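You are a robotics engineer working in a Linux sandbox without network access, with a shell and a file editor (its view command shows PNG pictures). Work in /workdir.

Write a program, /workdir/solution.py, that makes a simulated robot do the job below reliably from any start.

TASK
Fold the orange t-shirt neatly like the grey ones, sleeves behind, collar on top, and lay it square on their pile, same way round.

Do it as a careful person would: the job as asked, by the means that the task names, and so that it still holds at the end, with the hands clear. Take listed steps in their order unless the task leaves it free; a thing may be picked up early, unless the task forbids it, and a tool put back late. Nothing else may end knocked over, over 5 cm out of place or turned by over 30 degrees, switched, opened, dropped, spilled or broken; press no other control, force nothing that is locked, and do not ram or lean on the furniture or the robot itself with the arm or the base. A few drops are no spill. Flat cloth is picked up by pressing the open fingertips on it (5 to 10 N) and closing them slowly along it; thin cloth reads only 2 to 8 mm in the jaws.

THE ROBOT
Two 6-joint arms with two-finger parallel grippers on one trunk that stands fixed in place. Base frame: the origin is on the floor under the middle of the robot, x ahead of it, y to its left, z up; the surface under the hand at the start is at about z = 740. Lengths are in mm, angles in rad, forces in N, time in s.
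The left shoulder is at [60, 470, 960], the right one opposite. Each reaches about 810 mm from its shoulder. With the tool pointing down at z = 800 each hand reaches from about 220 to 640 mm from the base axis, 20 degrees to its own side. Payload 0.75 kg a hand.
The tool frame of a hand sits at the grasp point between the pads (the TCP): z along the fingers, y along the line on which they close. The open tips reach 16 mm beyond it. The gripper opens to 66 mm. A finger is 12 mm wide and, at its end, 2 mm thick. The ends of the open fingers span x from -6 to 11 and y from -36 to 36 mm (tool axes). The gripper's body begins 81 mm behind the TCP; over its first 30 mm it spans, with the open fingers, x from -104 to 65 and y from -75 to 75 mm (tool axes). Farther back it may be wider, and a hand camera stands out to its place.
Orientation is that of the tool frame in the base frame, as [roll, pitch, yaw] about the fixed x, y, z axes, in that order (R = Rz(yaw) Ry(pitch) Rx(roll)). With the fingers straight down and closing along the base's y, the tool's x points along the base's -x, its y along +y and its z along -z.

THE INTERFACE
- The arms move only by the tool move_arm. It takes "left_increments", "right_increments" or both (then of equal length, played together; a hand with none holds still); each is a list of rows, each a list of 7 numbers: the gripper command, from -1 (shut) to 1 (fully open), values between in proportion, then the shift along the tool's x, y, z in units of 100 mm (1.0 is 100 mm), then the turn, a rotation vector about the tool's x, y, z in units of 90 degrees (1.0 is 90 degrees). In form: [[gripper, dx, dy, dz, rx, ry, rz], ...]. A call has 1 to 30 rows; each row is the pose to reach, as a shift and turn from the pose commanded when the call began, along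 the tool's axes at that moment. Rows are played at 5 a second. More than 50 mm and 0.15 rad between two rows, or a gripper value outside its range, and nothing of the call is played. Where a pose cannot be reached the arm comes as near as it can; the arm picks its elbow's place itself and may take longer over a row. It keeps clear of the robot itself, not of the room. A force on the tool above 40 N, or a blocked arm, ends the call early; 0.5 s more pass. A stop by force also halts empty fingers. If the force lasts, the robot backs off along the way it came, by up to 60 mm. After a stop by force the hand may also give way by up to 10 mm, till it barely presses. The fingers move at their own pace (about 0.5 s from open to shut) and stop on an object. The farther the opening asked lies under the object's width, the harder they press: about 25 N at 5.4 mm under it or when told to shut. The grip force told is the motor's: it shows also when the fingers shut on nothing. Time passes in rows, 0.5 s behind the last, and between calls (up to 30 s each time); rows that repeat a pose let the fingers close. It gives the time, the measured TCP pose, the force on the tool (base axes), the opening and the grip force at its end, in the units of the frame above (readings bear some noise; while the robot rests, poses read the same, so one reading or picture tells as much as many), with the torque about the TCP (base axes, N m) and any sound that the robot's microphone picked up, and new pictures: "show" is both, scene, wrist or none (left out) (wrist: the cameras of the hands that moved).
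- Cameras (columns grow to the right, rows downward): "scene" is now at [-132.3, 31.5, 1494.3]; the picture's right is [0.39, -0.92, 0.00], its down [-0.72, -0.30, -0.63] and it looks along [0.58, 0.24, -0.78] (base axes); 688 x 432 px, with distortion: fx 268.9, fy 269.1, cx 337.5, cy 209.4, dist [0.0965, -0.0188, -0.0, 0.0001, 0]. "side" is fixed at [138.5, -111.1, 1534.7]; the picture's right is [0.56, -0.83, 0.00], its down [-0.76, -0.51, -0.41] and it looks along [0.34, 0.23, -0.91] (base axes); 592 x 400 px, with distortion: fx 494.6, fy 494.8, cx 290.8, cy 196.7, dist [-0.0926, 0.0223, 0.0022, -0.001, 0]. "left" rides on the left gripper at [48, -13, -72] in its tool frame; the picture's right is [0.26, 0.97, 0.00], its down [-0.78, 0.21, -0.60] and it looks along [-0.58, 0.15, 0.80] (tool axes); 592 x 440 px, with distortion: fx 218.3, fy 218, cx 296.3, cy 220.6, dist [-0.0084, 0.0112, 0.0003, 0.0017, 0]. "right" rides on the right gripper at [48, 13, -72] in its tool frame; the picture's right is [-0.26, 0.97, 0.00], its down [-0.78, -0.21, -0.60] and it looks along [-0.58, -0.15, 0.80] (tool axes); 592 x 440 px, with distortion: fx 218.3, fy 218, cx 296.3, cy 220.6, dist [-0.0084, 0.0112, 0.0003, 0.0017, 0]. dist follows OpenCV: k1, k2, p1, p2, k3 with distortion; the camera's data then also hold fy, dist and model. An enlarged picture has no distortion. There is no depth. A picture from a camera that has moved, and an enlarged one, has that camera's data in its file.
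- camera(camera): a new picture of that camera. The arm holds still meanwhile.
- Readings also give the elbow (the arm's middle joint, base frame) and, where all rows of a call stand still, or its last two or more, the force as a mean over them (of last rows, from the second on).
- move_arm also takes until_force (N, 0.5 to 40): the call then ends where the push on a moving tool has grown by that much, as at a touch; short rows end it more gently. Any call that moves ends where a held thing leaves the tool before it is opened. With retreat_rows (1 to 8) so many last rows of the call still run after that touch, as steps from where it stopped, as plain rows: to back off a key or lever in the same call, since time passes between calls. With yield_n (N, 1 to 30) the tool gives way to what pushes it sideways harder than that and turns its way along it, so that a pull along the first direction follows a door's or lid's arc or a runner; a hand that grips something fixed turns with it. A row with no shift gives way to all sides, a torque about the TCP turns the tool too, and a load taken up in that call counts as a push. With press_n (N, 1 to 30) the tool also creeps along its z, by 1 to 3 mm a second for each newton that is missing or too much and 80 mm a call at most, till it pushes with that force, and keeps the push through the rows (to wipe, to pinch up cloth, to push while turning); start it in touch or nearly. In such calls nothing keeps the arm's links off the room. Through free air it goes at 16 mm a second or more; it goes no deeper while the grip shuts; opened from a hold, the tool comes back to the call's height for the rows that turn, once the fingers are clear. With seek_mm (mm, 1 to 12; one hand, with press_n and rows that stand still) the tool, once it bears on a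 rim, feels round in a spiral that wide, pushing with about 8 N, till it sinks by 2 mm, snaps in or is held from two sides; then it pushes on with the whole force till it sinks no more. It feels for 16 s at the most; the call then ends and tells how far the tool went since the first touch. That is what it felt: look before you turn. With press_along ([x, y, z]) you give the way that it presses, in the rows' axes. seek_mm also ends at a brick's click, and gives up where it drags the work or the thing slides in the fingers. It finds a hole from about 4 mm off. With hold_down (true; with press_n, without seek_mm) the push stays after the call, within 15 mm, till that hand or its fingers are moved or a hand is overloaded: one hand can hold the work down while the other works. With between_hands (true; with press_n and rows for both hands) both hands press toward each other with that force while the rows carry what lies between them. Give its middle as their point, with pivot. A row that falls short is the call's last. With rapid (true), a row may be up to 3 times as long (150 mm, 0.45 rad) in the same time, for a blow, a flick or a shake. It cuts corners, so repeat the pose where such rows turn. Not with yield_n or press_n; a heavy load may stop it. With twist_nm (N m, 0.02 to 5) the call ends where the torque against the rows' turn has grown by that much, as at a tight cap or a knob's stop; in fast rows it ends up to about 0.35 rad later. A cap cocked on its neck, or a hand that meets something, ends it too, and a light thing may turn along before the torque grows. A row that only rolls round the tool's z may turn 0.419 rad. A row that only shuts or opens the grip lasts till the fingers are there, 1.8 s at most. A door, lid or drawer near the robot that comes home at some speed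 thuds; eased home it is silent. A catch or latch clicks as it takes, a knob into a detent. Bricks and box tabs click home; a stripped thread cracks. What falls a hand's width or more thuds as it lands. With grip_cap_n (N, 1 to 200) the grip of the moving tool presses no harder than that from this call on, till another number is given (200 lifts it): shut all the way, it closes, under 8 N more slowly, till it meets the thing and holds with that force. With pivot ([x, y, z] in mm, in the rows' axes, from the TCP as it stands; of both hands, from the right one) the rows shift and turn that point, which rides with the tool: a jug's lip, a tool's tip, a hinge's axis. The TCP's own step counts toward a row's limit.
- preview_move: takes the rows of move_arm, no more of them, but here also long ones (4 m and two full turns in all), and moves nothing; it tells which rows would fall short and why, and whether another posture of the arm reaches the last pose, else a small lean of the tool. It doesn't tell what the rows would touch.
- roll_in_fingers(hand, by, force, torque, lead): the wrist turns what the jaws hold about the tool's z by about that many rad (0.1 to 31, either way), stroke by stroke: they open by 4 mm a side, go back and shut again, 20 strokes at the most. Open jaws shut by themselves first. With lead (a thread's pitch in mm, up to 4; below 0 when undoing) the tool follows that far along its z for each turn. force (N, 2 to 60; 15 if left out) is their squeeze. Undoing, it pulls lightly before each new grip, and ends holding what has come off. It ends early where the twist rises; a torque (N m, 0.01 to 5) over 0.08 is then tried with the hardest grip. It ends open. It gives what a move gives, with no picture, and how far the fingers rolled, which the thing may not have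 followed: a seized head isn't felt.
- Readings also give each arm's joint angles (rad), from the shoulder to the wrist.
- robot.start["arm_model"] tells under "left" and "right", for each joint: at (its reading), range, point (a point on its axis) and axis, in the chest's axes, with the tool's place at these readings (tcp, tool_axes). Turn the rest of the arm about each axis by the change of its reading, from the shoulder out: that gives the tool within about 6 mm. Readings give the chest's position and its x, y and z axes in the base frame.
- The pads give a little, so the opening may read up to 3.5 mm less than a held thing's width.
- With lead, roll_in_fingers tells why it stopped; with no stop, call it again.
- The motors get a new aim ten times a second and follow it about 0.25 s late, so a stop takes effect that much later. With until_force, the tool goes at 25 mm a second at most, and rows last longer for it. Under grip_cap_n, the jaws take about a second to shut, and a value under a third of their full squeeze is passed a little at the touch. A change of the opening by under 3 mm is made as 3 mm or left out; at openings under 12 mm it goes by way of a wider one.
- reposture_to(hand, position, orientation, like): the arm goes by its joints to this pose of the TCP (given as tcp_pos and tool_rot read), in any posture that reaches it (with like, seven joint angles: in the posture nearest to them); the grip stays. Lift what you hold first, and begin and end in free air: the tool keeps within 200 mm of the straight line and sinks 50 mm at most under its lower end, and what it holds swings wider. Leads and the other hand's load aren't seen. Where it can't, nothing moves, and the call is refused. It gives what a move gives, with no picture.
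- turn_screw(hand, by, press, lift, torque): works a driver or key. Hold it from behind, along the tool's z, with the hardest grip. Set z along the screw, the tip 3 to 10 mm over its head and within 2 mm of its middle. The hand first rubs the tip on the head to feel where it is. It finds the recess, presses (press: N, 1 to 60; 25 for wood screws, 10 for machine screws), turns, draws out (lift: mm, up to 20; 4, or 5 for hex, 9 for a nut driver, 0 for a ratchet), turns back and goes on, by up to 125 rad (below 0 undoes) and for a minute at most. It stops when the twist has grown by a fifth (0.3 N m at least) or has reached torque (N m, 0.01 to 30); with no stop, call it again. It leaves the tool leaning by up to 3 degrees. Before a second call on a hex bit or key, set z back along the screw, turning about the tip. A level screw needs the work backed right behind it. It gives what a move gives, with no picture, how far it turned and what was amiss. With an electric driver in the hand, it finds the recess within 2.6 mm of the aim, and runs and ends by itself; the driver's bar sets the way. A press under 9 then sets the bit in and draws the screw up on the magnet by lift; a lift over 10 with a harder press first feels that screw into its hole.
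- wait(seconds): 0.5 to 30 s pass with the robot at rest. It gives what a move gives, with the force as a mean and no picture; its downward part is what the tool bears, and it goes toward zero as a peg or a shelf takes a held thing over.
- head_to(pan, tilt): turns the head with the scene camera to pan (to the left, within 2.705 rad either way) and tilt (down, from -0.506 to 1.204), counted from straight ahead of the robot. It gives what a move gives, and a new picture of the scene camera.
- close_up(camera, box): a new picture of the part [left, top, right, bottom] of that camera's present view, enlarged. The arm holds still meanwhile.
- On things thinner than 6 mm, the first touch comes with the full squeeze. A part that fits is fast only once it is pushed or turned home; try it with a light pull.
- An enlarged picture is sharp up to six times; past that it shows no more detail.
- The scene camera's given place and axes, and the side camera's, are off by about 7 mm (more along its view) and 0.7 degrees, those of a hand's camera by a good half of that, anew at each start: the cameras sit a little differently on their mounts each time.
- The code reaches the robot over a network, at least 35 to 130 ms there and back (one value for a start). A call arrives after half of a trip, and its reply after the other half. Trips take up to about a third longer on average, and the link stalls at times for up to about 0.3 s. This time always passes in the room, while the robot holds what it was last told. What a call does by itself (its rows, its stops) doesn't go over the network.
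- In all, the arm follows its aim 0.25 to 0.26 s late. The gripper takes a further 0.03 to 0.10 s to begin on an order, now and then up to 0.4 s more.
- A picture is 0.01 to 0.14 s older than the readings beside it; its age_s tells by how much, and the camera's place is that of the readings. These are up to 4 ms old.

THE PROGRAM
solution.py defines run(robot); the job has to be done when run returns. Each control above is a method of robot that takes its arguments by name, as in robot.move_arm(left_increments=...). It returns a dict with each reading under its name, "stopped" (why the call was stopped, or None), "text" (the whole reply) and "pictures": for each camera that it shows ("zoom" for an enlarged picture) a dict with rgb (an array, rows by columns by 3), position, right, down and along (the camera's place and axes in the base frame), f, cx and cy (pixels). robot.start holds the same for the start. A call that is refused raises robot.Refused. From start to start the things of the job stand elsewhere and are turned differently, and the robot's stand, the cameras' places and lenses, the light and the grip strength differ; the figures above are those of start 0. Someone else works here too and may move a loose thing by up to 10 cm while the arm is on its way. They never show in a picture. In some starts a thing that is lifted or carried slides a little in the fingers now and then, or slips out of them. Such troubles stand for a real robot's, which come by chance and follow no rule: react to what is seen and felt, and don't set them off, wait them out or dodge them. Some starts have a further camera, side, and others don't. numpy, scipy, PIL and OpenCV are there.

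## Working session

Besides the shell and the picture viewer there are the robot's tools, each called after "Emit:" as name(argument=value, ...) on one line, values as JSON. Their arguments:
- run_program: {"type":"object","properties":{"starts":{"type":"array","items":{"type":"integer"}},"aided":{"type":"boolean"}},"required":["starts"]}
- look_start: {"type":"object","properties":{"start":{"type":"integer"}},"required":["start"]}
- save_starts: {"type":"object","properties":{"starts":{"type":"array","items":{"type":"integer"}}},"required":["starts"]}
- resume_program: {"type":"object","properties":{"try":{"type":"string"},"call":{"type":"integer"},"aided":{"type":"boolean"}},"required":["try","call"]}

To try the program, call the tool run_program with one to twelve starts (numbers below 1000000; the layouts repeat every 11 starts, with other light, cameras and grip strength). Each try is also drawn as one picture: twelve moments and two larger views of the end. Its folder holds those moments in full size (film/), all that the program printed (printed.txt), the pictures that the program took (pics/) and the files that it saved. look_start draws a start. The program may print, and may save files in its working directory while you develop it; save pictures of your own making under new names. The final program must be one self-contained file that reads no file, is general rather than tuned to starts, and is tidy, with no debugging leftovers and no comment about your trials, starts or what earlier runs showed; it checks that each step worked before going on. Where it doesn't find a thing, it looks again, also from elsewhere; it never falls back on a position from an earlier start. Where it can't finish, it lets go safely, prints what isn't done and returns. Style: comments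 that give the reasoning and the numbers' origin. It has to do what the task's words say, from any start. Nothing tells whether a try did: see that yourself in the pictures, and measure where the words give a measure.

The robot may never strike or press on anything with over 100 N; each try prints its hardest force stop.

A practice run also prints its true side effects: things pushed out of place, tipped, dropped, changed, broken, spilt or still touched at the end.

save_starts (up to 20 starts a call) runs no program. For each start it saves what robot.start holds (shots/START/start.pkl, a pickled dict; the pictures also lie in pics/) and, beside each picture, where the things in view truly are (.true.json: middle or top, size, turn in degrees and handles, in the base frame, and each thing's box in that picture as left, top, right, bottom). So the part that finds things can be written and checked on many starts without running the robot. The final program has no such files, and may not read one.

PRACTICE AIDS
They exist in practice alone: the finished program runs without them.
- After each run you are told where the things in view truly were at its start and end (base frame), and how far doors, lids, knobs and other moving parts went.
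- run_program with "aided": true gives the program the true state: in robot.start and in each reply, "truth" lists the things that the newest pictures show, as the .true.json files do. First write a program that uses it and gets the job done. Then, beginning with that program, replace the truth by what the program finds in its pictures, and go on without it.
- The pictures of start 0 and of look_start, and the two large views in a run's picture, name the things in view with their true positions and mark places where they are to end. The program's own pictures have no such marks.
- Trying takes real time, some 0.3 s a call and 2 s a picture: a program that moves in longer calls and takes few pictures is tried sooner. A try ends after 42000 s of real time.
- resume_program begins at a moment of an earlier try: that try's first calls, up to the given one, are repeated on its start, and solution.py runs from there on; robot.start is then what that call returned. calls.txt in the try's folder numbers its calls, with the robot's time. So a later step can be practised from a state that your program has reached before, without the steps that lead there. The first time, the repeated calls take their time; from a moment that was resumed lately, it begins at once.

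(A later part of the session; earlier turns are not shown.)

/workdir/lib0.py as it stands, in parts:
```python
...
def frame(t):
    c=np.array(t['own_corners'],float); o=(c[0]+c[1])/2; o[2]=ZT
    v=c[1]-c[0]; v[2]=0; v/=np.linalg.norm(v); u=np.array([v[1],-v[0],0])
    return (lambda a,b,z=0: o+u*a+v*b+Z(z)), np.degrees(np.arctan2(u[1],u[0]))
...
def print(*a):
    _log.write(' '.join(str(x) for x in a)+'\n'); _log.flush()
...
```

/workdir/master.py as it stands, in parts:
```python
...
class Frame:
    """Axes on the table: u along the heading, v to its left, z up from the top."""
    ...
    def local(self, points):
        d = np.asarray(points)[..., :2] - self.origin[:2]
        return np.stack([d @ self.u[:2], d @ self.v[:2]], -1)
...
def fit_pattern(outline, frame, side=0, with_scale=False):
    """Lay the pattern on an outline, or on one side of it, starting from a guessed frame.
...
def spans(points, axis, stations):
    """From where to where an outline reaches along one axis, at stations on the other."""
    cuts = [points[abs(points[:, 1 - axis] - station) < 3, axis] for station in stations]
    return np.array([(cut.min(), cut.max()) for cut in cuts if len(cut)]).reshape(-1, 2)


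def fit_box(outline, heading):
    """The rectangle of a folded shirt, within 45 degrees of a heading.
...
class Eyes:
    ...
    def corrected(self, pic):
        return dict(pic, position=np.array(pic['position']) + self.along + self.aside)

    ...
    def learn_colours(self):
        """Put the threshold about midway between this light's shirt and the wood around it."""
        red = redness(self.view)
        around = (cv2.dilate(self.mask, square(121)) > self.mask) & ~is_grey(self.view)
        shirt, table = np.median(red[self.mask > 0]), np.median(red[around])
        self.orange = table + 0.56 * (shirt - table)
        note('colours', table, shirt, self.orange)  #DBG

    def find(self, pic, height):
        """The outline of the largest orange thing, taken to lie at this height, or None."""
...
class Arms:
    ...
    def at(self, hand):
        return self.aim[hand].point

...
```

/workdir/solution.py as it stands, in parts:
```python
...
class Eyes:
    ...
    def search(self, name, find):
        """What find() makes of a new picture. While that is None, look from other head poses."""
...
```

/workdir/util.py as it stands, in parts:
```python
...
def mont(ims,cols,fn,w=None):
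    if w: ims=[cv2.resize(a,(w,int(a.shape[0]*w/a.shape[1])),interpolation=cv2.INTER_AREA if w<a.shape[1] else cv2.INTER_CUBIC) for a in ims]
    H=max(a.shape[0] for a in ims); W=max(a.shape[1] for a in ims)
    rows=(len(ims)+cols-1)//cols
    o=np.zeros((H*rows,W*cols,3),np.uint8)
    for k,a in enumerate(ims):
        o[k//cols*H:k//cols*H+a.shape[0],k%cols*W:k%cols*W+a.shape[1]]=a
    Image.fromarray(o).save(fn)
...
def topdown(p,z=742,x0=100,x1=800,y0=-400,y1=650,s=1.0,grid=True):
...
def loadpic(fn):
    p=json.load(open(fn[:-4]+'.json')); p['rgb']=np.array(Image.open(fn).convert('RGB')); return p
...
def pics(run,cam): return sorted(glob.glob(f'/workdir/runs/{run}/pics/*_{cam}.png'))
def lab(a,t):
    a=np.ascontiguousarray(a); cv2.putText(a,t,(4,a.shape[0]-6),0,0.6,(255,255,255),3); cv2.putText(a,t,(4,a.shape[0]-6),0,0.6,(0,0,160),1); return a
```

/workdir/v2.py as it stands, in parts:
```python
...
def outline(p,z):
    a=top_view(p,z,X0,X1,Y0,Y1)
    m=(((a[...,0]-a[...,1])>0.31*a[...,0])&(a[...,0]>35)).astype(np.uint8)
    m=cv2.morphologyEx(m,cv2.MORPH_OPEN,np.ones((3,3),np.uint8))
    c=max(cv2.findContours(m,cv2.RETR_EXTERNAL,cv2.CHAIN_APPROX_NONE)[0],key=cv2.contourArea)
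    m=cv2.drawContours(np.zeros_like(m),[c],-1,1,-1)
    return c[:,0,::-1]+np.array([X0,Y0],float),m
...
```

```bash
cd /workdir && cp solution_047.py solution.py; grep -c MISSED runs/050*/log.txt | tr '\n' ' '; echo; grep -h "^pinch" runs/050_start249/log.txt | cut -c1-140; grep -m2 TRUTH runs/050_start249/log.txt; cat > st.py <<'E'
import sys,re,glob,numpy as np
def order(c):
    c=np.array(c)[:,:2]; m=c.mean(0); return c[np.lexsort((c[:,1]>m[1],c[:,0]>m[0]))]
def read(d):
    o=None; G=[]; S={}; hand=None; k=0; steer=None
    for l in open(d+'/log.txt'):
        if steer is None: steer=eval(l).get('STEER',0)
        if l.startswith('ZOOM'): k+=1
        if l.startswith('TRUTH orange'): o=eval(l[l.index('{'):])
        elif l.startswith('TRUTH'): G.append(eval(l[l.index('{'):]))
        elif ' l p=[' in l: hand=np.array(re.search(r'p=\[(.*?)\]',l)[1].split(),float)
        elif l.startswith('shifted'): S['before']=(o,hand,k); g=max(G[-2:],key=lambda t:t['centre'][2]); fr=[list(map(float,m)) for m in re.findall(r'F\((-?\d+),(-?\d+),(-?[\d.]+)\)',l)]
        elif l.startswith('stage'): S[l.split()[1]]=(o,hand,k)
        elif l.startswith('placed'): S['end']=(o,hand,k)
    a=np.radians(g['yaw']+90); R=np.array([[np.cos(a),np.sin(a)],[-np.sin(a),np.cos(a)]])
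    loc=lambda p:((np.array(p)[...,:2]-g['centre'][:2])@R.T)
    return steer,S,loc,g,fr
if __name__=='__main__':
  for d in sorted(glob.glob(f'runs/{sys.argv[1]}_start*')):
    steer,S,loc,g,fr=read(d)
    print(d[-3:],'steer',steer)
    print('   hand v',' '.join(f"{loc(h)[1]:5.0f}" for o,h,k in list(S.values())[1:-1]).rjust(53))
    print('   com  v',' '.join(f"{loc(o['centre'])[1]:5.0f}" for o,h,k in S.values()))
    print('   neck v',' '.join(f"{loc(o['neck'])[1]:5.0f}" for o,h,k in S.values()))
    print('   hem  v',' '.join(f"{loc(o['own_corners'])[:2,1].mean():5.0f}" for o,h,k in S.values()))
print('   neck u',' '.join(f"{loc(o['neck'])[0]:5.0f}" for o,h,k in S.values())) if __name__=='__main__' else 0
E
python3 st.py 050
```

```text
runs/050_start227/log.txt:0 runs/050_start228/log.txt:0 runs/050_start241/log.txt:0 runs/050_start249/log.txt:1 runs/050_start250/log.txt:0 runs/050_start251/log.txt:0 runs/050_start252/log.txt:0 runs/050_start253/log.txt:0 runs/050_start254/log.txt:0 runs/050_start256/log.txt:0 runs/050_start259/log.txt:1 runs/050_start260/log.txt:0 
pinch      t=32.7 l p=[602.6 188.4 749.8] e=[ -5.4   1.2 -19.7] tilt=11 F=[ 4.6 -1.5 -4.2] w=3.9 ff=6.2
pinch      t=32.7 r p=[317.7  96.1 753.2] e=[ -0.3  -2.7 -15. ] tilt=21 F=[ 3.4 11.6 -5. ] w=3.4 ff=6.9
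pinch      t=66.8 l p=[299.7 -81.2 762.1] e=[  0.8   2.8 -12.3] tilt=16 F=[ 4.  -9.3 -4. ] w=0.0 ff=21.5
pinch      t=66.8 r p=[ 620.9 -145.4  749. ] e=[ -1.3  -0.9 -16.3] tilt=17 F=[12.8  7.1 -4.1] w=3.4 ff=9.6
pinch      t=67.7 l p=[300.4 -84.2 762.1] e=[ 1.5 -0.1  1.6] tilt=17 F=[ 1.5 -5.7  0.4] w=0.0 ff=22.0
pinch      t=80.5 l p=[313.9 -76.9 757.3] e=[ -0.4   3.8 -14.1] tilt=16 F=[ 3.2 -8.  -3. ] w=1.8 ff=27.6
pinch      t=151.7 l p=[338.9 121.  772.6] e=[-1.5 -0.8 -5.6] tilt=28 F=[ 1.  -2.7 -3.9] w=2.6 ff=7.5
pinch      t=151.7 r p=[338.3 -37.6 768.3] e=[-2.6 -0.1 -8.7] tilt=28 F=[ 2.   3.5 -4.1] w=5.5 ff=19.3
pinch      t=214.6 l p=[529.8 368.  771. ] e=[ -7.3  -3.1 -13.3] tilt=9 F=[ 0.9 -0.9 -3.2] w=4.2 ff=4.4
TRUTH orange t-sh {'centre': [418.0, -24.0, 742.0], 'corners': [[189.0, 146.0, 742.0], [184.0, -187.0, 742.0], [529.0, -278.0, 743.0], [537.0, 226.0, 743.0]], 'top_z': 748.0, 'own_corners': [[184.0, -187.0, 742.0], [189.0, 146.0, 742.0], [537.0, 226.0, 743.0], [529.0, -278.0, 743.0]], 'neck': [621.0, -27.0, 742.0]}
TRUTH folded grey {'centre': [342.0, 379.0, 771.0], 'yaw': -87.0}
227 steer -16
   hand v         -13    -2    -0   -18   -19   -18   -12    -3
   com  v   -16   -15    -7    -4   -13   -15   -15   -10    -6    -6
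   neck v    -8    -7    -4     0     0    -4   -10    -7    -4    -4
   hem  v   -20   -20   -14   -11   -13   -17   -23   -20   -18   -18
228 steer 0
   hand v          -5    -0    -1    -2    -2    -2    -3    -5
   com  v    -1    -2    -1    -0    -0     1     1     1     1    -0
   neck v     4     7     4     4     5     8    10     9    10    10
   hem  v    -2    -0    -1    -1    -0     4     4     4     4     4
241 steer 16
   hand v           1    -0     0    13    13    13     7    -6
   com  v    11     9     7     6    14    17    18    17     9    10
   neck v    12    10     7     1     1     8    11    13    12    12
   hem  v    -1    -1    -5    -9    -6     1     4     5     3     2
249 steer -16
   hand v         -24    -4    -2   -17   -16   -14    -8     2
   com  v   -25   -27   -12    -7   -14   -16   -15   -11    -5    -5
   neck v   -37   -38   -38   -27   -24   -34   -37   -37   -34   -34
   hem  v   -13   -13   -10    -1     0    -7   -10    -9    -6    -6
250 steer 0
   hand v          -6     1     2     0    -0     1     1    -1
   com  v     0     1     4     7     7     7     8     8     7     7
   neck v    -4    -2    -3    -0     5     6     5     5     7     7
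   hem  v    -4    -2    -2     1     6     4     5     5     6     7
251 steer 16
   hand v           1     1     2    17    19    20    15     4
   com  v    -1    -2     0     1    13    21    24    23    18    18
   neck v    -9   -11    -9    -7     2    14    19    21    22    22
   hem  v     4     3     5     7    16    28    33    35    34    34
252 steer 16
   hand v          -5    -1    -1    14    17    17    13     0
   com  v    -1    -2    -5    -4     5    11    15    12     5     5
   neck v   -14   -16   -27   -28   -25   -14    -9   -10   -11   -10
   hem  v     4     3    -7    -8    -3     7    13    12    11    11
253 steer 16
   hand v         -12    -1     0    13    15    15     9    -4
   com  v    -9    -9    -4    -1     7    13    15    12     7     7
   neck v     2     2    -0     5    12    25    29    31    31    31
   hem  v    -7    -7    -5    -2     5    15    19    18    16    16
254 steer 0
   hand v          -6    -2     0     3     3     4     5     6
   com  v    -6    -6    -6    -4    -2     0     1     1     2     2
   neck v     5     4    -1     0     3     3     6     5     5     6
   hem  v   -12   -13   -16   -15   -13    -9    -8    -8    -7    -7
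256 steer 0
   hand v          -0     2     0     1     2    -0     2    -0
   com  v     1    -1    -3    -4    -3    -4    -5    -3    -4    -4
   neck v     2     0    -5    -7    -7    -9    -9    -9    -8    -8
   hem  v     8     6     3     1     1    -1     1     2     3     3
259 steer -16
   hand v          -6    -0     1   -13   -12   -13   -10    -1
   com  v    -5    -6    -2    -1    -7   -11   -11    -9    -6    -6
   neck v   -23   -24   -25   -23   -20   -27   -29   -34   -33   -32
   hem  v    -3    -2    -2     1    -0    -7   -10   -11   -10   -11
260 steer -16
   hand v         -17    -3    -2   -18   -19   -19   -14    -6
   com  v   -13   -14    -6    -3   -11   -12   -13   -11    -8    -8
   neck v     5     6     4    10    11     7     4    -2    -1    -1
   hem  v   -14   -14   -13    -9    -9   -13   -16   -20   -19   -19
   neck u   374   367   305   261   223   179   142   126   102   102
```

```bash
cd /workdir && cat > v.py <<'E'
from util import *
from st import read
import sys
key,z,x0,x1=sys.argv[2],float(sys.argv[3]),float(sys.argv[4]),float(sys.argv[5])
ims=[]
for d in sorted(glob.glob(f'runs/{sys.argv[1]}_start*')):
    steer,S,loc,g,fr=read(d); o,h,k=S[key]
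    p=loadpic(pics(d[5:],'zoom')[k-1]); x,y=fr[1][:2]
    a=topdown(p,z=z,x0=x+x0,x1=x+x1,y0=y-150,y1=y+150,s=1.15,grid=False)
    ims.append(lab(a,d[-3:]+f" s{steer} n{loc(o['neck'])[1]:.0f} c{loc(o['centre'])[1]:.0f}"))
mont(ims,4,sys.argv[6])
E
python3 v.py 050 2 753 40 400 v.png; python3 v.py 050 end 795 -150 160 v2.png
```

```text
(no output)
```

View /workdir/v.png

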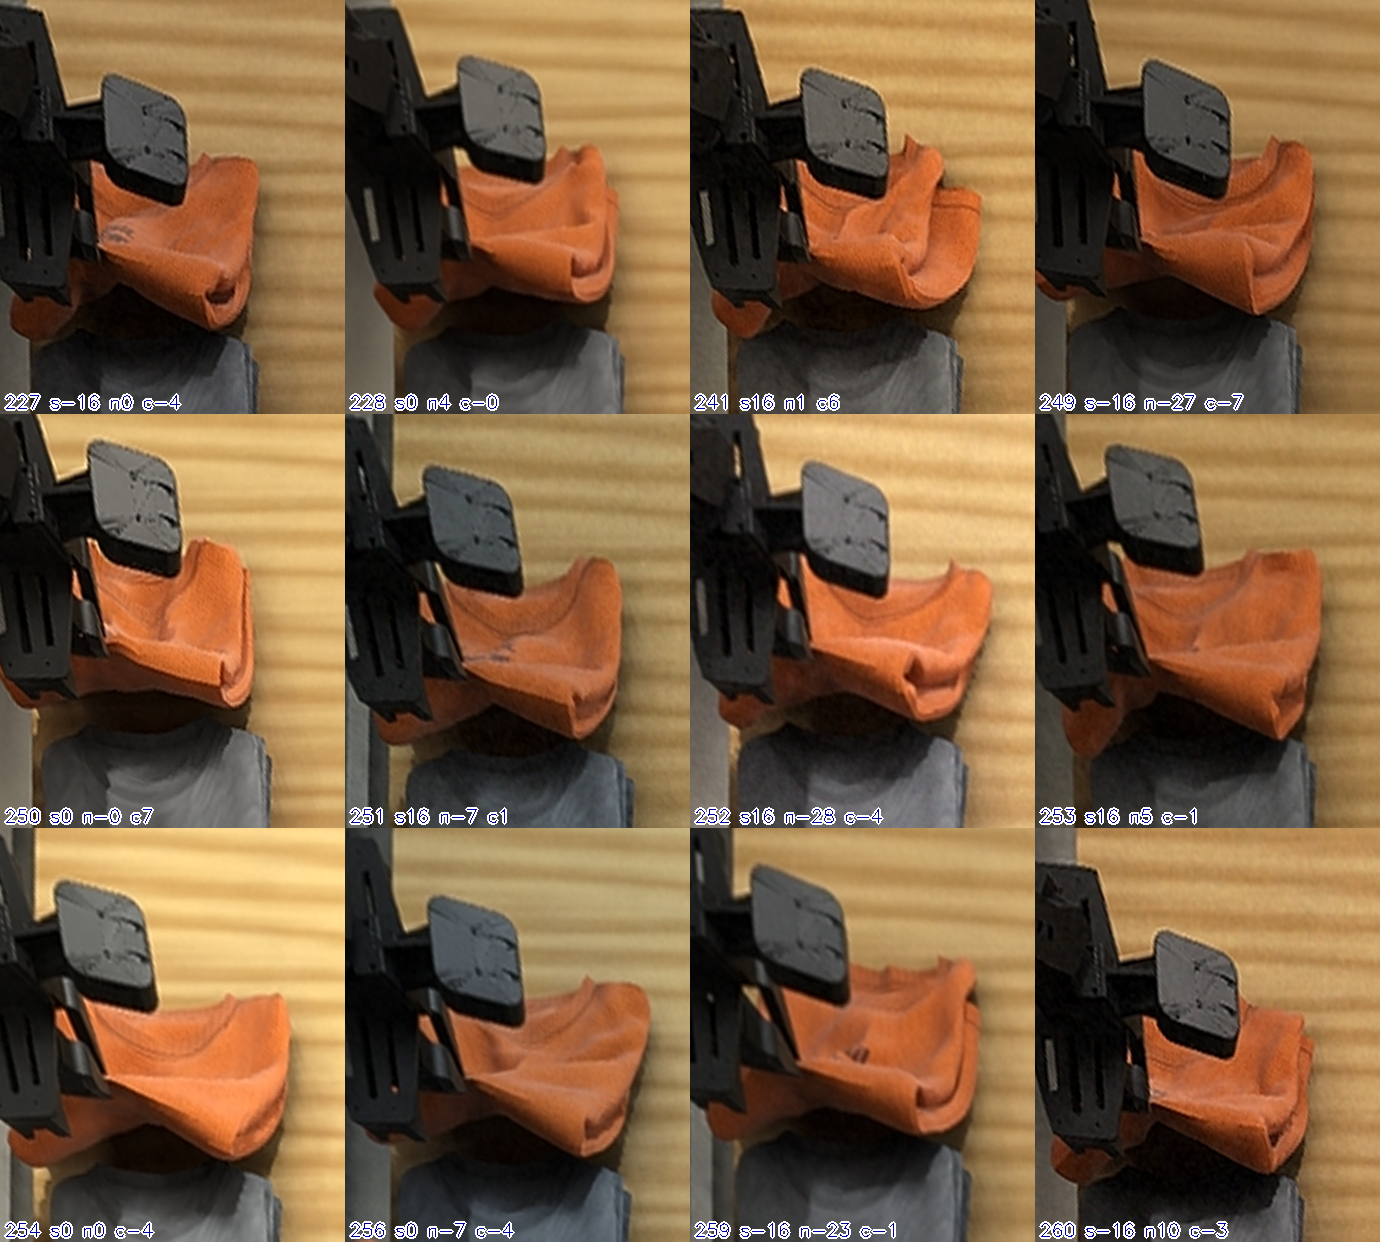

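View /workdir/v2.png

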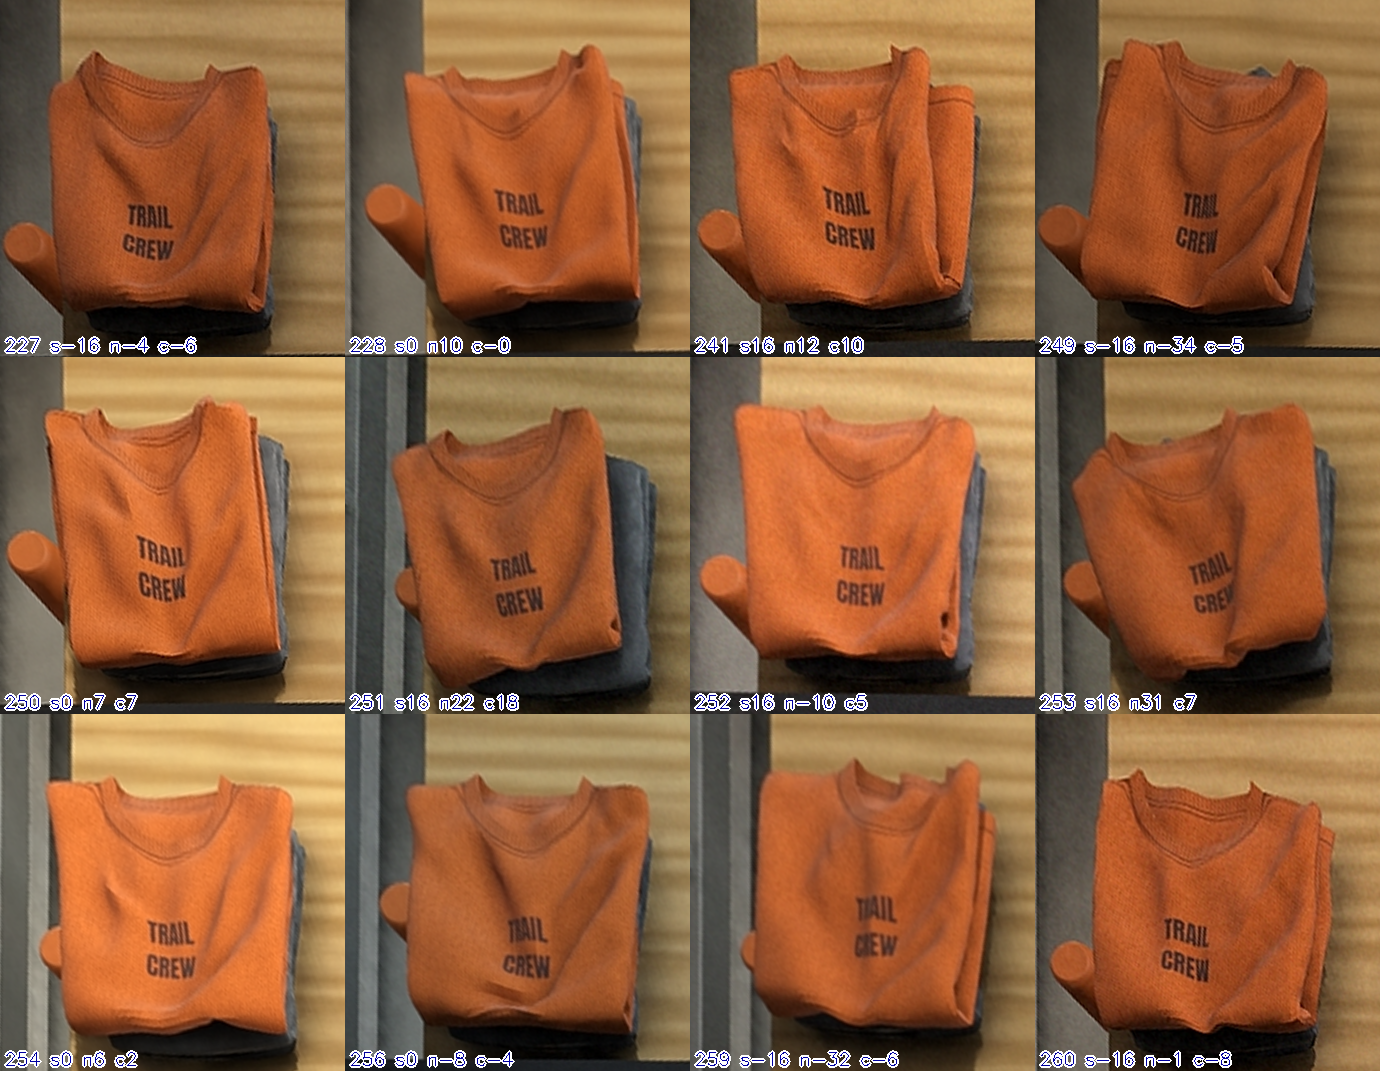

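```bash
cd /workdir && cat > strips.py <<'E'
from util import *
import sys,re
def zooms(d):
    k=0; out=[]
    for l in open(d+'/log.txt'):
        if l.startswith('ZOOM'): k+=1
        elif l.startswith(('strip','across','packet')): out.append((l.split()[0],k,l))
    return out
tag,idx=sys.argv[2],int(sys.argv[3])
ims=[]
for d in sorted(glob.glob(f'runs/{sys.argv[1]}_start*')):
    z=[t for t in zooms(d) if t[0]==tag][idx]
    p=loadpic(pics(d[5:],'zoom')[z[1]-1])
    m=re.search(r'F\((-?\d+),(-?\d+),(-?[\d.]+)\)',z[2]); x,y=float(m[1]),float(m[2])
    a=topdown(p,z=747,x0=x-245,x1=x+245,y0=y-140,y1=y+140,s=1.05,grid=False)
    ims.append(lab(a,d[-3:]))
mont(ims,6,sys.argv[4])
E
python3 strips.py 050 strip 0 v.png; python3 strips.py 046 strip 0 v2.png; for s in 249 259; do grep -B8 -A1 MISSED runs/050_start$s/log.txt | cut -c1-140; done
```

```text
   offset right 6 8 0.994 10985
   miss right [1.5 1.9 0. ]
press_by_sight t=62.1 l p=[ 280.  -104.2  762. ] e=[ 1.4 -0.2  1.6] tilt=17 F=[ 1.4 -2.9  1.6] w=50.7 ff=0.1
press      t=63.7 l p=[ 280.1 -105.3  749. ] e=[ 1.6 -1.3  8.6] tilt=17 F=[-2.2  6.2  9.5] w=50.4 ff=0.1
   offset left -14 13 0.979 9629
   miss left [0.9 2.7 0. ]
pinch      t=66.8 l p=[299.7 -81.2 762.1] e=[  0.8   2.8 -12.3] tilt=16 F=[ 4.  -9.3 -4. ] w=0.0 ff=21.5
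pinch      t=66.8 r p=[ 620.9 -145.4  749. ] e=[ -1.3  -0.9 -16.3] tilt=17 F=[12.8  7.1 -4.1] w=3.4 ff=9.6
MISSED ['left']
pinch      t=67.7 l p=[300.4 -84.2 762.1] e=[ 1.5 -0.1  1.6] tilt=17 F=[ 1.5 -5.7  0.4] w=0.0 ff=22.0
trim       t=105.3 r p=[290.  -81.9 745.8] e=[-0.5  1.4  7.1] tilt=29 F=[-5.2 -9.8 12.3] w=60.0 ff=0.9
trim       t=106.5 r p=[290.  -82.2 745.6] e=[-0.6  1.2  3.8] tilt=29 F=[-2.2 -3.7  6. ] w=60.0 ff=0.3
   offset left 4 -2 0.992 9907
   miss left [ 1.9 -2.5  0. ]
   offset right 3 7 0.993 10037
   miss right [1.3 2.4 0. ]
pinch      t=109.7 l p=[344.8  56.5 771.4] e=[ -2.5   3.2 -11.8] tilt=27 F=[ 0.8 -2.6 -3.9] w=0.0 ff=25.3
pinch      t=109.7 r p=[321.3 -88.2 772.2] e=[-1.8  0.5 -5. ] tilt=28 F=[ 3.2  2.8 -5.1] w=5.1 ff=20.2
MISSED ['left']
pinch      t=110.5 l p=[347.3  53.3 772. ] e=[-0.  -0.   2.9] tilt=28 F=[-1.4  1.1  2.3] w=0.0 ff=25.7
```

View /workdir/v.png

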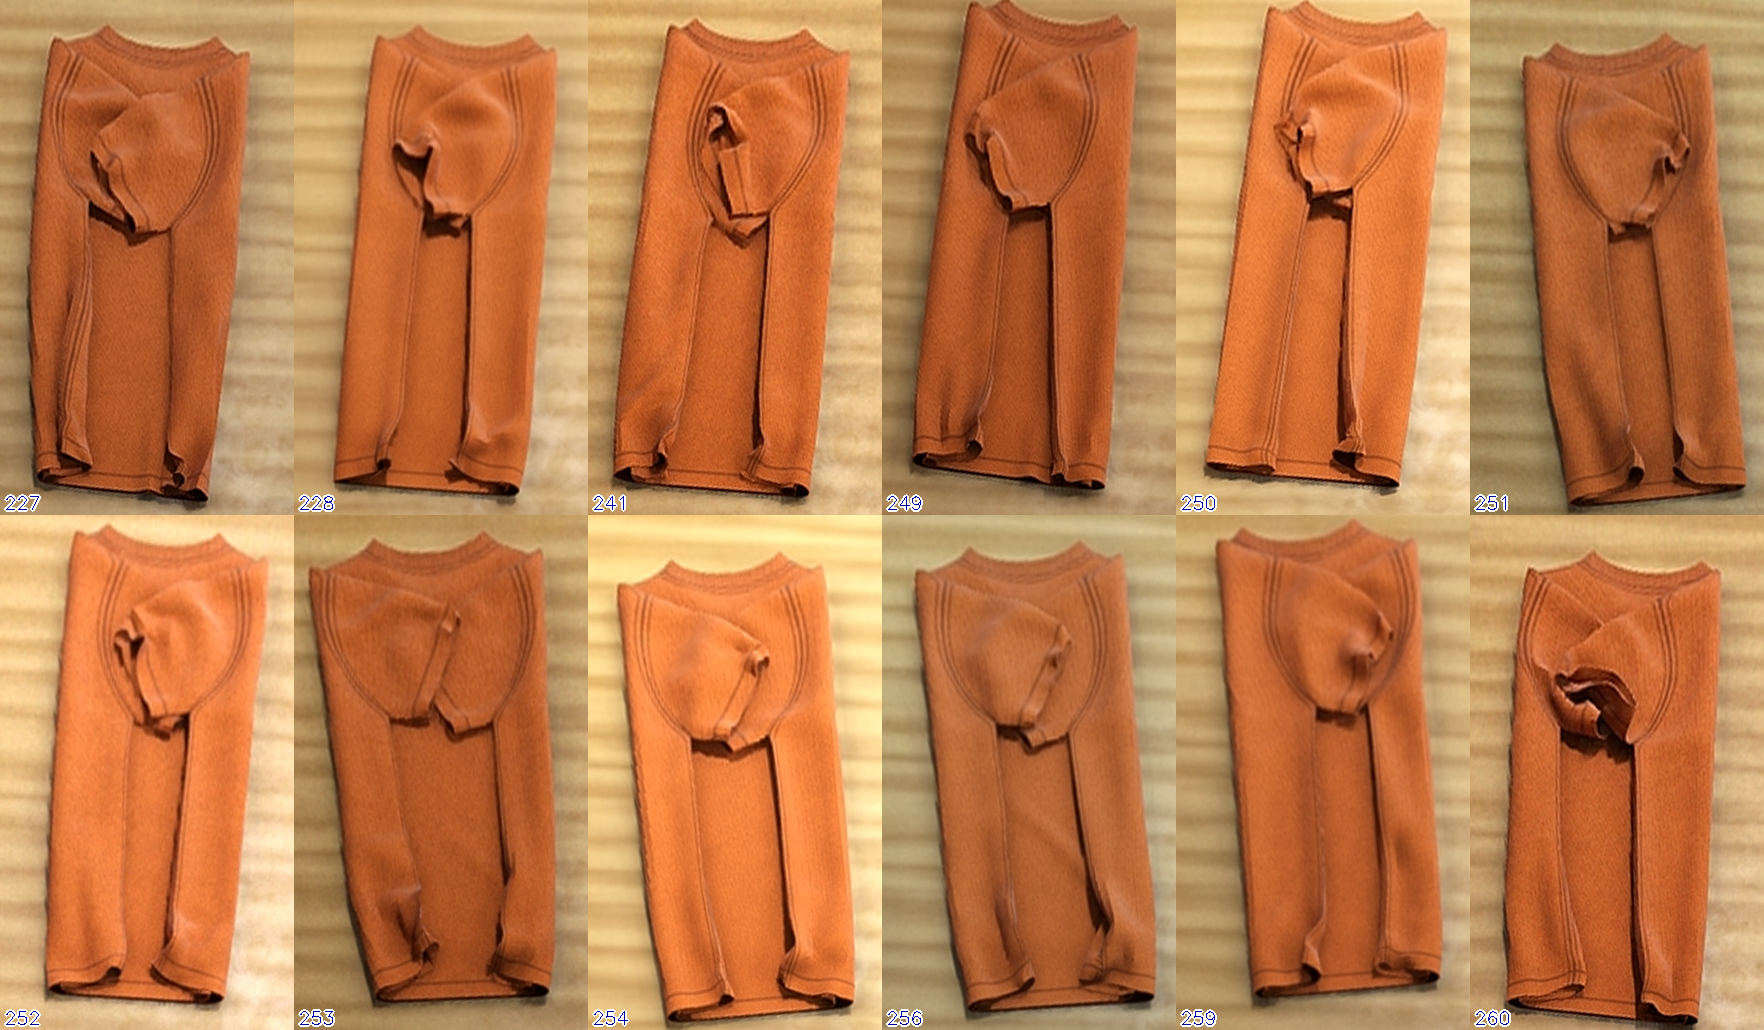

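View /workdir/v2.png

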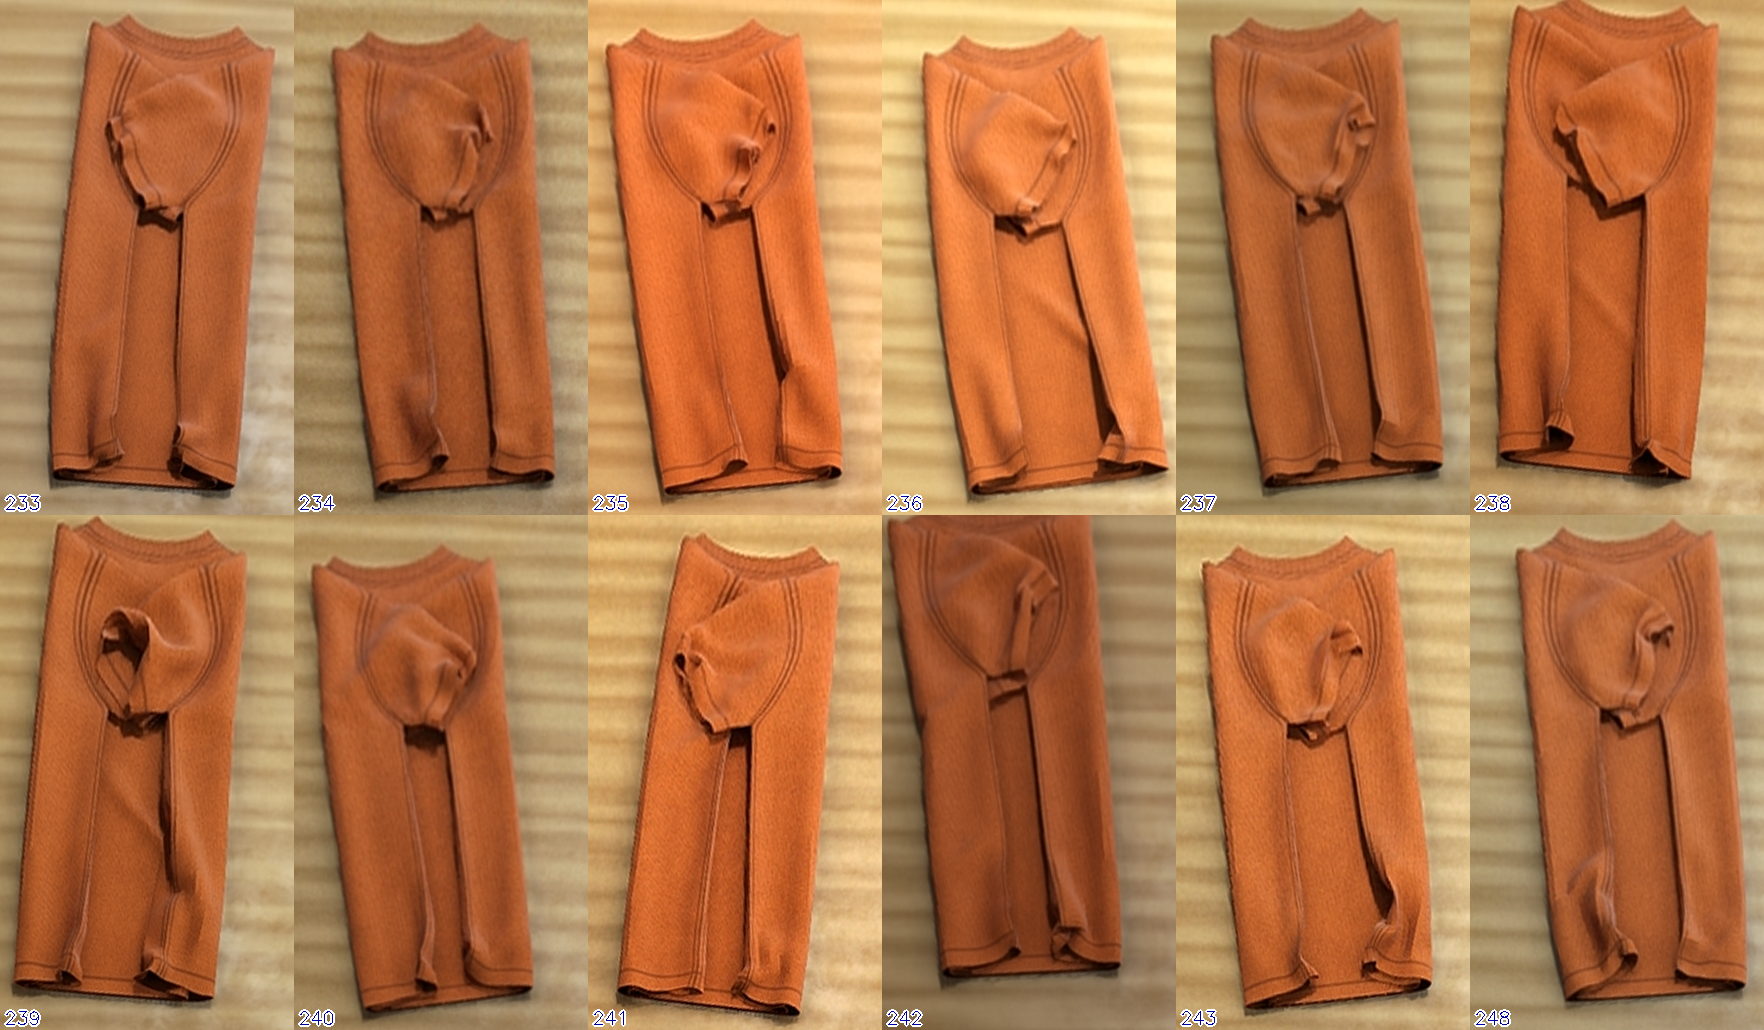

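```bash
cd /workdir && cat > sides.py <<'E'
import sys,re,glob,numpy as np
# true position of each cuff corner after its fold, relative to the body's middle line
for run in sys.argv[1].split(','):
  rows=[]
  for d in sorted(glob.glob(f'runs/{run}_start*')):
    o=None; first=None; ax=None; W=[]; seq=[]
    for l in open(d+'/log.txt'):
        if l.startswith('TRUTH orange'): o=eval(l[l.index('{'):])
        elif l.startswith('shirt') and l.split()[-1] in('1','-1'): first=int(l.split()[-1])
        elif l.startswith('strip') and not seq: seq=[o]; F=list(map(float,re.search(r'F\((-?\d+),(-?\d+),(-?[\d.]+)\)',l).groups()))
        elif l.startswith('axis'): ax=l.split()[-2:]
        elif l.startswith('pinch'): W.append(float(re.search(r'w=([\d.]+)',l)[1]))
    if not seq or seq[0] is None or ax is None: continue
    o=seq[0]; a=np.radians(F[2]); R=np.array([[np.cos(a),np.sin(a)],[-np.sin(a),np.cos(a)]])
    c=(np.array(o['own_corners'])[:,:2]-o['neck'][:2])@R.T
    hemR,hemL,cuffL,cuffR=c
    c1,c2=(cuffL,cuffR*[1,-1]) if first==1 else (cuffR*[1,-1],cuffL)
    rows.append([c1[1],c2[1],c1[0],c2[0],float(ax[0]),float(ax[1])])
    print(d[-3:],'first',first,'cuff1',c1.round(),'cuff2',c2.round(),'shoulders,skirt',ax,W[:6])
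  rows=np.array(rows); print(run,'mean',rows.mean(0).round(1),'sd',rows.std(0).round(1))
E
python3 sides.py 045,046,050; grep -v TRUTH runs/050_start253/log.txt | awk '/t=5[0-9]\./,/t=8[0-9]\./' | cut -c1-140 | head -40
```

```text
221 first -1 cuff1 [-95. -44.] cuff2 [-93. -53.] shoulders,skirt ['186', '180'] [3.2, 3.7, 3.2, 3.7, 3.2, 4.4]
222 first 1 cuff1 [-88. -25.] cuff2 [-114.  -67.] shoulders,skirt ['187', '184'] [1.8, 3.4, 2.2, 3.7, 4.5, 4.0]
223 first -1 cuff1 [-96. -32.] cuff2 [-96. -50.] shoulders,skirt ['188', '179'] [2.8, 3.2, 3.4, 3.6, 4.6, 5.0]
224 first -1 cuff1 [-100.  -47.] cuff2 [-88. -45.] shoulders,skirt ['186', '181'] [2.4, 3.8, 3.6, 3.8, 4.8, 4.8]
225 first -1 cuff1 [-98. -39.] cuff2 [-111.  -60.] shoulders,skirt ['186', '202'] [2.5, 3.1, 3.4, 2.3, 2.9, 4.2]
226 first -1 cuff1 [-101.  -39.] cuff2 [-99. -66.] shoulders,skirt ['178', '174'] [2.2, 3.2, 3.6, 3.2, 3.2, 4.7]
227 first 1 cuff1 [-103.   -8.] cuff2 [-115.  -59.] shoulders,skirt ['191', '182'] [0.5, 2.8, 0.5, 1.8, 2.0, 3.2]
228 first 1 cuff1 [-110.  -37.] cuff2 [-98. -43.] shoulders,skirt ['179', '181'] [3.5, 2.2, 3.5, 0.0, 0.0, 0.0]
229 first -1 cuff1 [-103.  -38.] cuff2 [-98. -53.] shoulders,skirt ['179', '173'] [2.5, 3.5, 3.0, 3.5, 3.8, 4.0]
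230 first 1 cuff1 [-90. -51.] cuff2 [-96. -56.] shoulders,skirt ['175', '161'] [4.1, 3.3, 2.2, 3.7, 7.0, 5.2]
231 first -1 cuff1 [-86. -46.] cuff2 [-86. -45.] shoulders,skirt ['193', '182'] [2.5, 3.6, 3.1, 2.8, 3.9, 4.2]
232 first -1 cuff1 [-100.  -15.] cuff2 [-112.  -60.] shoulders,skirt ['183', '180'] [2.8, 2.5, 2.2, 4.0, 2.8, 4.0]
045 mean [ -35.1  -54.7  -97.6 -100.5  184.2  179.9] sd [12.5  7.8  6.6  9.5  5.3  8.9]
233 first 1 cuff1 [-102.  -50.] cuff2 [-95. -51.] shoulders,skirt ['180', '182'] [3.6, 3.8, 2.6, 3.2, 4.8, 7.2]
234 first -1 cuff1 [-95. -29.] cuff2 [-94. -50.] shoulders,skirt ['190', '177'] [2.7, 3.4, 3.7, 3.7, 2.4, 5.1]
235 first -1 cuff1 [-101.  -26.] cuff2 [-90. -55.] shoulders,skirt ['183', '179'] [2.9, 2.9, 2.5, 2.7, 3.1, 6.6]
236 first -1 cuff1 [-116.  -50.] cuff2 [-99. -37.] shoulders,skirt ['184', '191'] [2.0, 2.7, 2.0, 2.0, 3.9, 3.6]
237 first -1 cuff1 [-99. -53.] cuff2 [-96. -46.] shoulders,skirt ['181', '179'] [2.8, 3.6, 2.6, 3.2, 5.0, 4.8]
238 first 1 cuff1 [-91. -12.] cuff2 [-108.  -60.] shoulders,skirt ['196', '188'] [2.4, 3.1, 1.8, 3.1, 3.8, 6.6]
239 first 1 cuff1 [-104.  -42.] cuff2 [-101.  -28.] shoulders,skirt ['185', '191'] [2.9, 2.3, 1.7, 1.7, 2.0, 4.1]
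240 first -1 cuff1 [-95. -14.] cuff2 [-109.  -70.] shoulders,skirt ['180', '173'] [2.4, 2.0, 3.5, 3.5, 4.6, 5.3]
241 first 1 cuff1 [-125.  -49.] cuff2 [-107.  -62.] shoulders,skirt ['160', '176'] [3.9, 2.3, 2.0, 3.9, 3.5, 4.7]
242 first -1 cuff1 [-100.  -49.] cuff2 [-78. -45.] shoulders,skirt ['184', '170'] [2.0, 3.6, 2.8, 2.2, 3.9, 4.2]
243 first -1 cuff1 [-97. -35.] cuff2 [-94. -49.] shoulders,skirt ['187', '189'] [3.6, 3.0, 2.1, 2.1, 3.6, 4.2]
248 first -1 cuff1 [-96. -49.] cuff2 [-87. -34.] shoulders,skirt ['190', '181'] [3.2, 3.0, 2.7, 3.0, 3.8, 4.6]
046 mean [ -38.1  -49.  -101.7  -96.4  183.3  181.3] sd [14.1 11.6  9.3  8.7  8.4  6.7]
227 first 1 cuff1 [-100.  -23.] cuff2 [-107.  -55.] shoulders,skirt ['195', '185'] [2.5, 3.5, 2.0, 2.8, 3.2, 6.5]
228 first 1 cuff1 [-103.  -33.] cuff2 [-109.  -58.] shoulders,skirt ['180', '183'] [3.2, 2.2, 3.5, 1.8, 5.8, 4.2]
241 first 1 cuff1 [-120.  -58.] cuff2 [-90. -24.] shoulders,skirt ['178', '191'] [3.5, 2.7, 2.0, 2.3, 4.7, 4.3]
249 first 1 cuff1 [-106.  -34.] cuff2 [-116.  -71.] shoulders,skirt ['165', '190'] [3.9, 3.4, 0.0, 3.4, 0.0, 1.8]
250 first 1 cuff1 [-109.  -42.] cuff2 [-113.  -54.] shoulders,skirt ['174', '180'] [3.9, 1.4, 2.8, 3.1, 4.2, 4.5]
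251 first -1 cuff1 [-97. -44.] cuff2 [-100.  -58.] shoulders,skirt ['181', '176'] [2.9, 3.6, 2.9, 3.6, 4.0, 5.4]
252 first 1 cuff1 [-99. -57.] cuff2 [-89. -21.] shoulders,skirt ['187', '174'] [2.9, 2.2, 3.2, 2.2, 4.9, 3.8]
253 first -1 cuff1 [-87. -29.] cuff2 [-66. -19.] shoulders,skirt ['219', '187'] [3.2, 2.1, 2.3, 3.9, 3.2, 4.8]
254 first -1 cuff1 [-104.  -39.] cuff2 [-88. -29.] shoulders,skirt ['199', '188'] [3.2, 3.8, 2.2, 2.9, 5.8, 4.9]
256 first -1 cuff1 [-100.  -46.] cuff2 [-81. -28.] shoulders,skirt ['199', '187'] [1.8, 3.1, 3.5, 4.2, 2.8, 4.5]
259 first -1 cuff1 [-87. -14.] cuff2 [-100.  -69.] shoulders,skirt ['188', '183'] [2.4, 2.4, 3.6, 3.6, 0.0, 5.1]
260 first 1 cuff1 [-97.   4.] cuff2 [-115.  -73.] shoulders,skirt ['193', '192'] [1.6, 3.0, 1.5, 2.4, 4.8, 5.1]
050 mean [ -34.5  -46.6 -100.7  -98.   188.2  184.7] sd [16.8 20.   8.6 14.9 13.6  5.5]
pinch      t=50.9 l p=[623.6 160.9 751.4] e=[ -4.3   2.4 -19.7] tilt=15 F=[ 8.8 -4.5 -4.3] w=2.3 ff=20.9
pinch      t=50.9 r p=[323.   99.2 754.4] e=[ -1.3  -3.1 -14.7] tilt=15 F=[ 5.3 13.1 -4.2] w=3.9 ff=21.2
fold_side  t=53.2 l p=[586.1 297.  744.9] e=[ -3.1  -1.3 -14.1] tilt=1 F=[11.1 -3.2 -3.5] w=2.3 ff=20.9
fold_side  t=53.2 r p=[300.6 196.8 759.3] e=[ 2.9 -3.2  0.3] tilt=36 F=[ -4.8 -10.4   3.2] w=3.7 ff=20.6
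fold_side  t=56.2 l p=[614.2  53.7 763.5] e=[-0.9  1.6 -0.5] tilt=35 F=[-8.   6.5  3.4] w=2.3 ff=20.9
fold_side  t=56.2 r p=[309.4 100.5 769. ] e=[1.  2.7 4. ] tilt=45 F=[0.8 1.3 0.4] w=3.7 ff=21.2
release    t=64.6 r p=[301.4  38.  897.9] e=[ 0.2  2.9 -7.6] tilt=45 F=[ 3.2  4.6 -2.9] w=21.6 ff=0.0
release    t=64.6 l p=[566.8  29.5 895.9] e=[  1.   -0.2 -15.8] tilt=35 F=[ 8.4 -8.3 -1.5] w=22.3 ff=0.2
park       t=67.7 l p=[329.5 537.6 992.9] e=[-0.5 -2.4 -7.1] tilt=1 F=[ 2.1  0.3 -3.1] w=65.5 ff=0.0
park       t=67.7 r p=[ 326.9 -438.9  998.7] e=[-3.1  1.1 -1.3] tilt=1 F=[-4.4 -1.1 -1.9] w=65.5 ff=0.0
aside [-1.2  1.5  0. ]
ZOOM
across 226.7601611145073
aside [-1.2  1.5  0. ]
ZOOM
strip F(477,50,2.0) 437x203
hover      t=72.8 l p=[606.6  54.8 773.3] e=[0.1 0.6 2.2] tilt=29 F=[-5.6  3.4  2.1] w=0.0 ff=16.2
hover      t=72.8 r p=[369.9  -2.3 777.9] e=[1.5 1.9 6.7] tilt=16 F=[ 0.3 -0.2  1.5] w=0.0 ff=16.3
ZOOM
   changed 0
press      t=74.6 l p=[609.4  53.2 748.4] e=[ 2.9 -0.7  9.1] tilt=30 F=[-8.1  5.8  6.9] w=0.0 ff=16.7
press      t=74.6 r p=[370.1  -1.9 744.9] e=[2.6 3.3 8.2] tilt=16 F=[0.7 1.  3.4] w=0.0 ff=16.5
trim       t=75.7 r p=[370.4  -1.  744.3] e=[ 3.   4.3 11.6] tilt=16 F=[-1.6 -2.7  7.8] w=0.0 ff=17.3
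turn_strip t=77.9 l p=[596.2  87.6 746.6] e=[ 2.1 -9.6  5.9] tilt=21 F=[ 7.  -6.   4.9] w=0.0 ff=16.6
turn_strip t=77.9 r p=[404.2 -56.7 744.2] e=[-3.5 15.9 10.4] tilt=17 F=[2.6 7.  8.1] w=0.0 ff=16.0
trim       t=79.1 l p=[596.1  87.7 746.6] e=[ 2.  -9.5  8.8] tilt=21 F=[ 8.  -6.8  6.1] w=0.0 ff=16.8
trim       t=80.2 l p=[596.1  87.9 746.6] e=[ 2.  -9.4 10.9] tilt=21 F=[ 0.3 -1.   7. ] w=0.0 ff=16.8
```

```bash
cd /workdir && cat > strips2.py <<'E'
from util import *
import sys,importlib
S=importlib.import_module('solution_047')
class E(S.Eyes):
    def __init__(s): s.along=np.zeros(3); s.aside=np.zeros(3); s.orange=0.36
ims=[]
for run in sys.argv[1].split(','):
  W=[]
  for d in sorted(glob.glob(f'runs/{run}_start*')):
    e=E(); Z=pics(d[5:],'zoom')
    p=loadpic(Z[0]); e.find(p,3); e.learn_colours(); e.find(p,3)
    lo,hi=e.outline.min(0),e.outline.max(0); fr,sc,sh=S.fit_pattern(e.outline,S.Frame((hi[0]-451,(lo[1]+hi[1])/2),0),with_scale=True)
    e.along=(np.array(p['position'])-fr(225*sc,0))*(1/sc-1)
    for f in Z[5:]:
        p=loadpic(f); o=e.find(p,6)
        if o is None: continue
        b=S.fit_box(o,0); at=b.frame.local(o)
        if np.ptp(at[:,1])<245 and b.length>400 and cv2.contourArea(o.astype(np.float32))>68000: break
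    ins=np.arange(40,110,8); shd=np.median(S.spans(at,1,b.length/2-ins),axis=0); sk=np.median(S.spans(at,1,ins-b.length/2),axis=0)
    W.append(np.ptp(shd)); x,y=b.frame.origin[:2]
    ims.append(lab(topdown(e.corrected(p),z=747,x0=x-245,x1=x+245,y0=y-140,y1=y+140,s=1.05,grid=False),d[-3:]+f' {np.ptp(shd):.0f} {np.ptp(sk):.0f}'))
  print(run,np.round(W),np.mean(W).round(1),np.std(W).round(1))
mont(ims[:12],6,'v.png')
E
python3 strips2.py 047,050
```

```text
047 [195. 185. 190. 182. 196. 195. 188. 186. 187. 181. 182. 172.] 186.6 6.7
050 [196. 181. 181. 166. 174. 181. 188. 220. 199. 199. 188. 193.] 188.8 13.4
```

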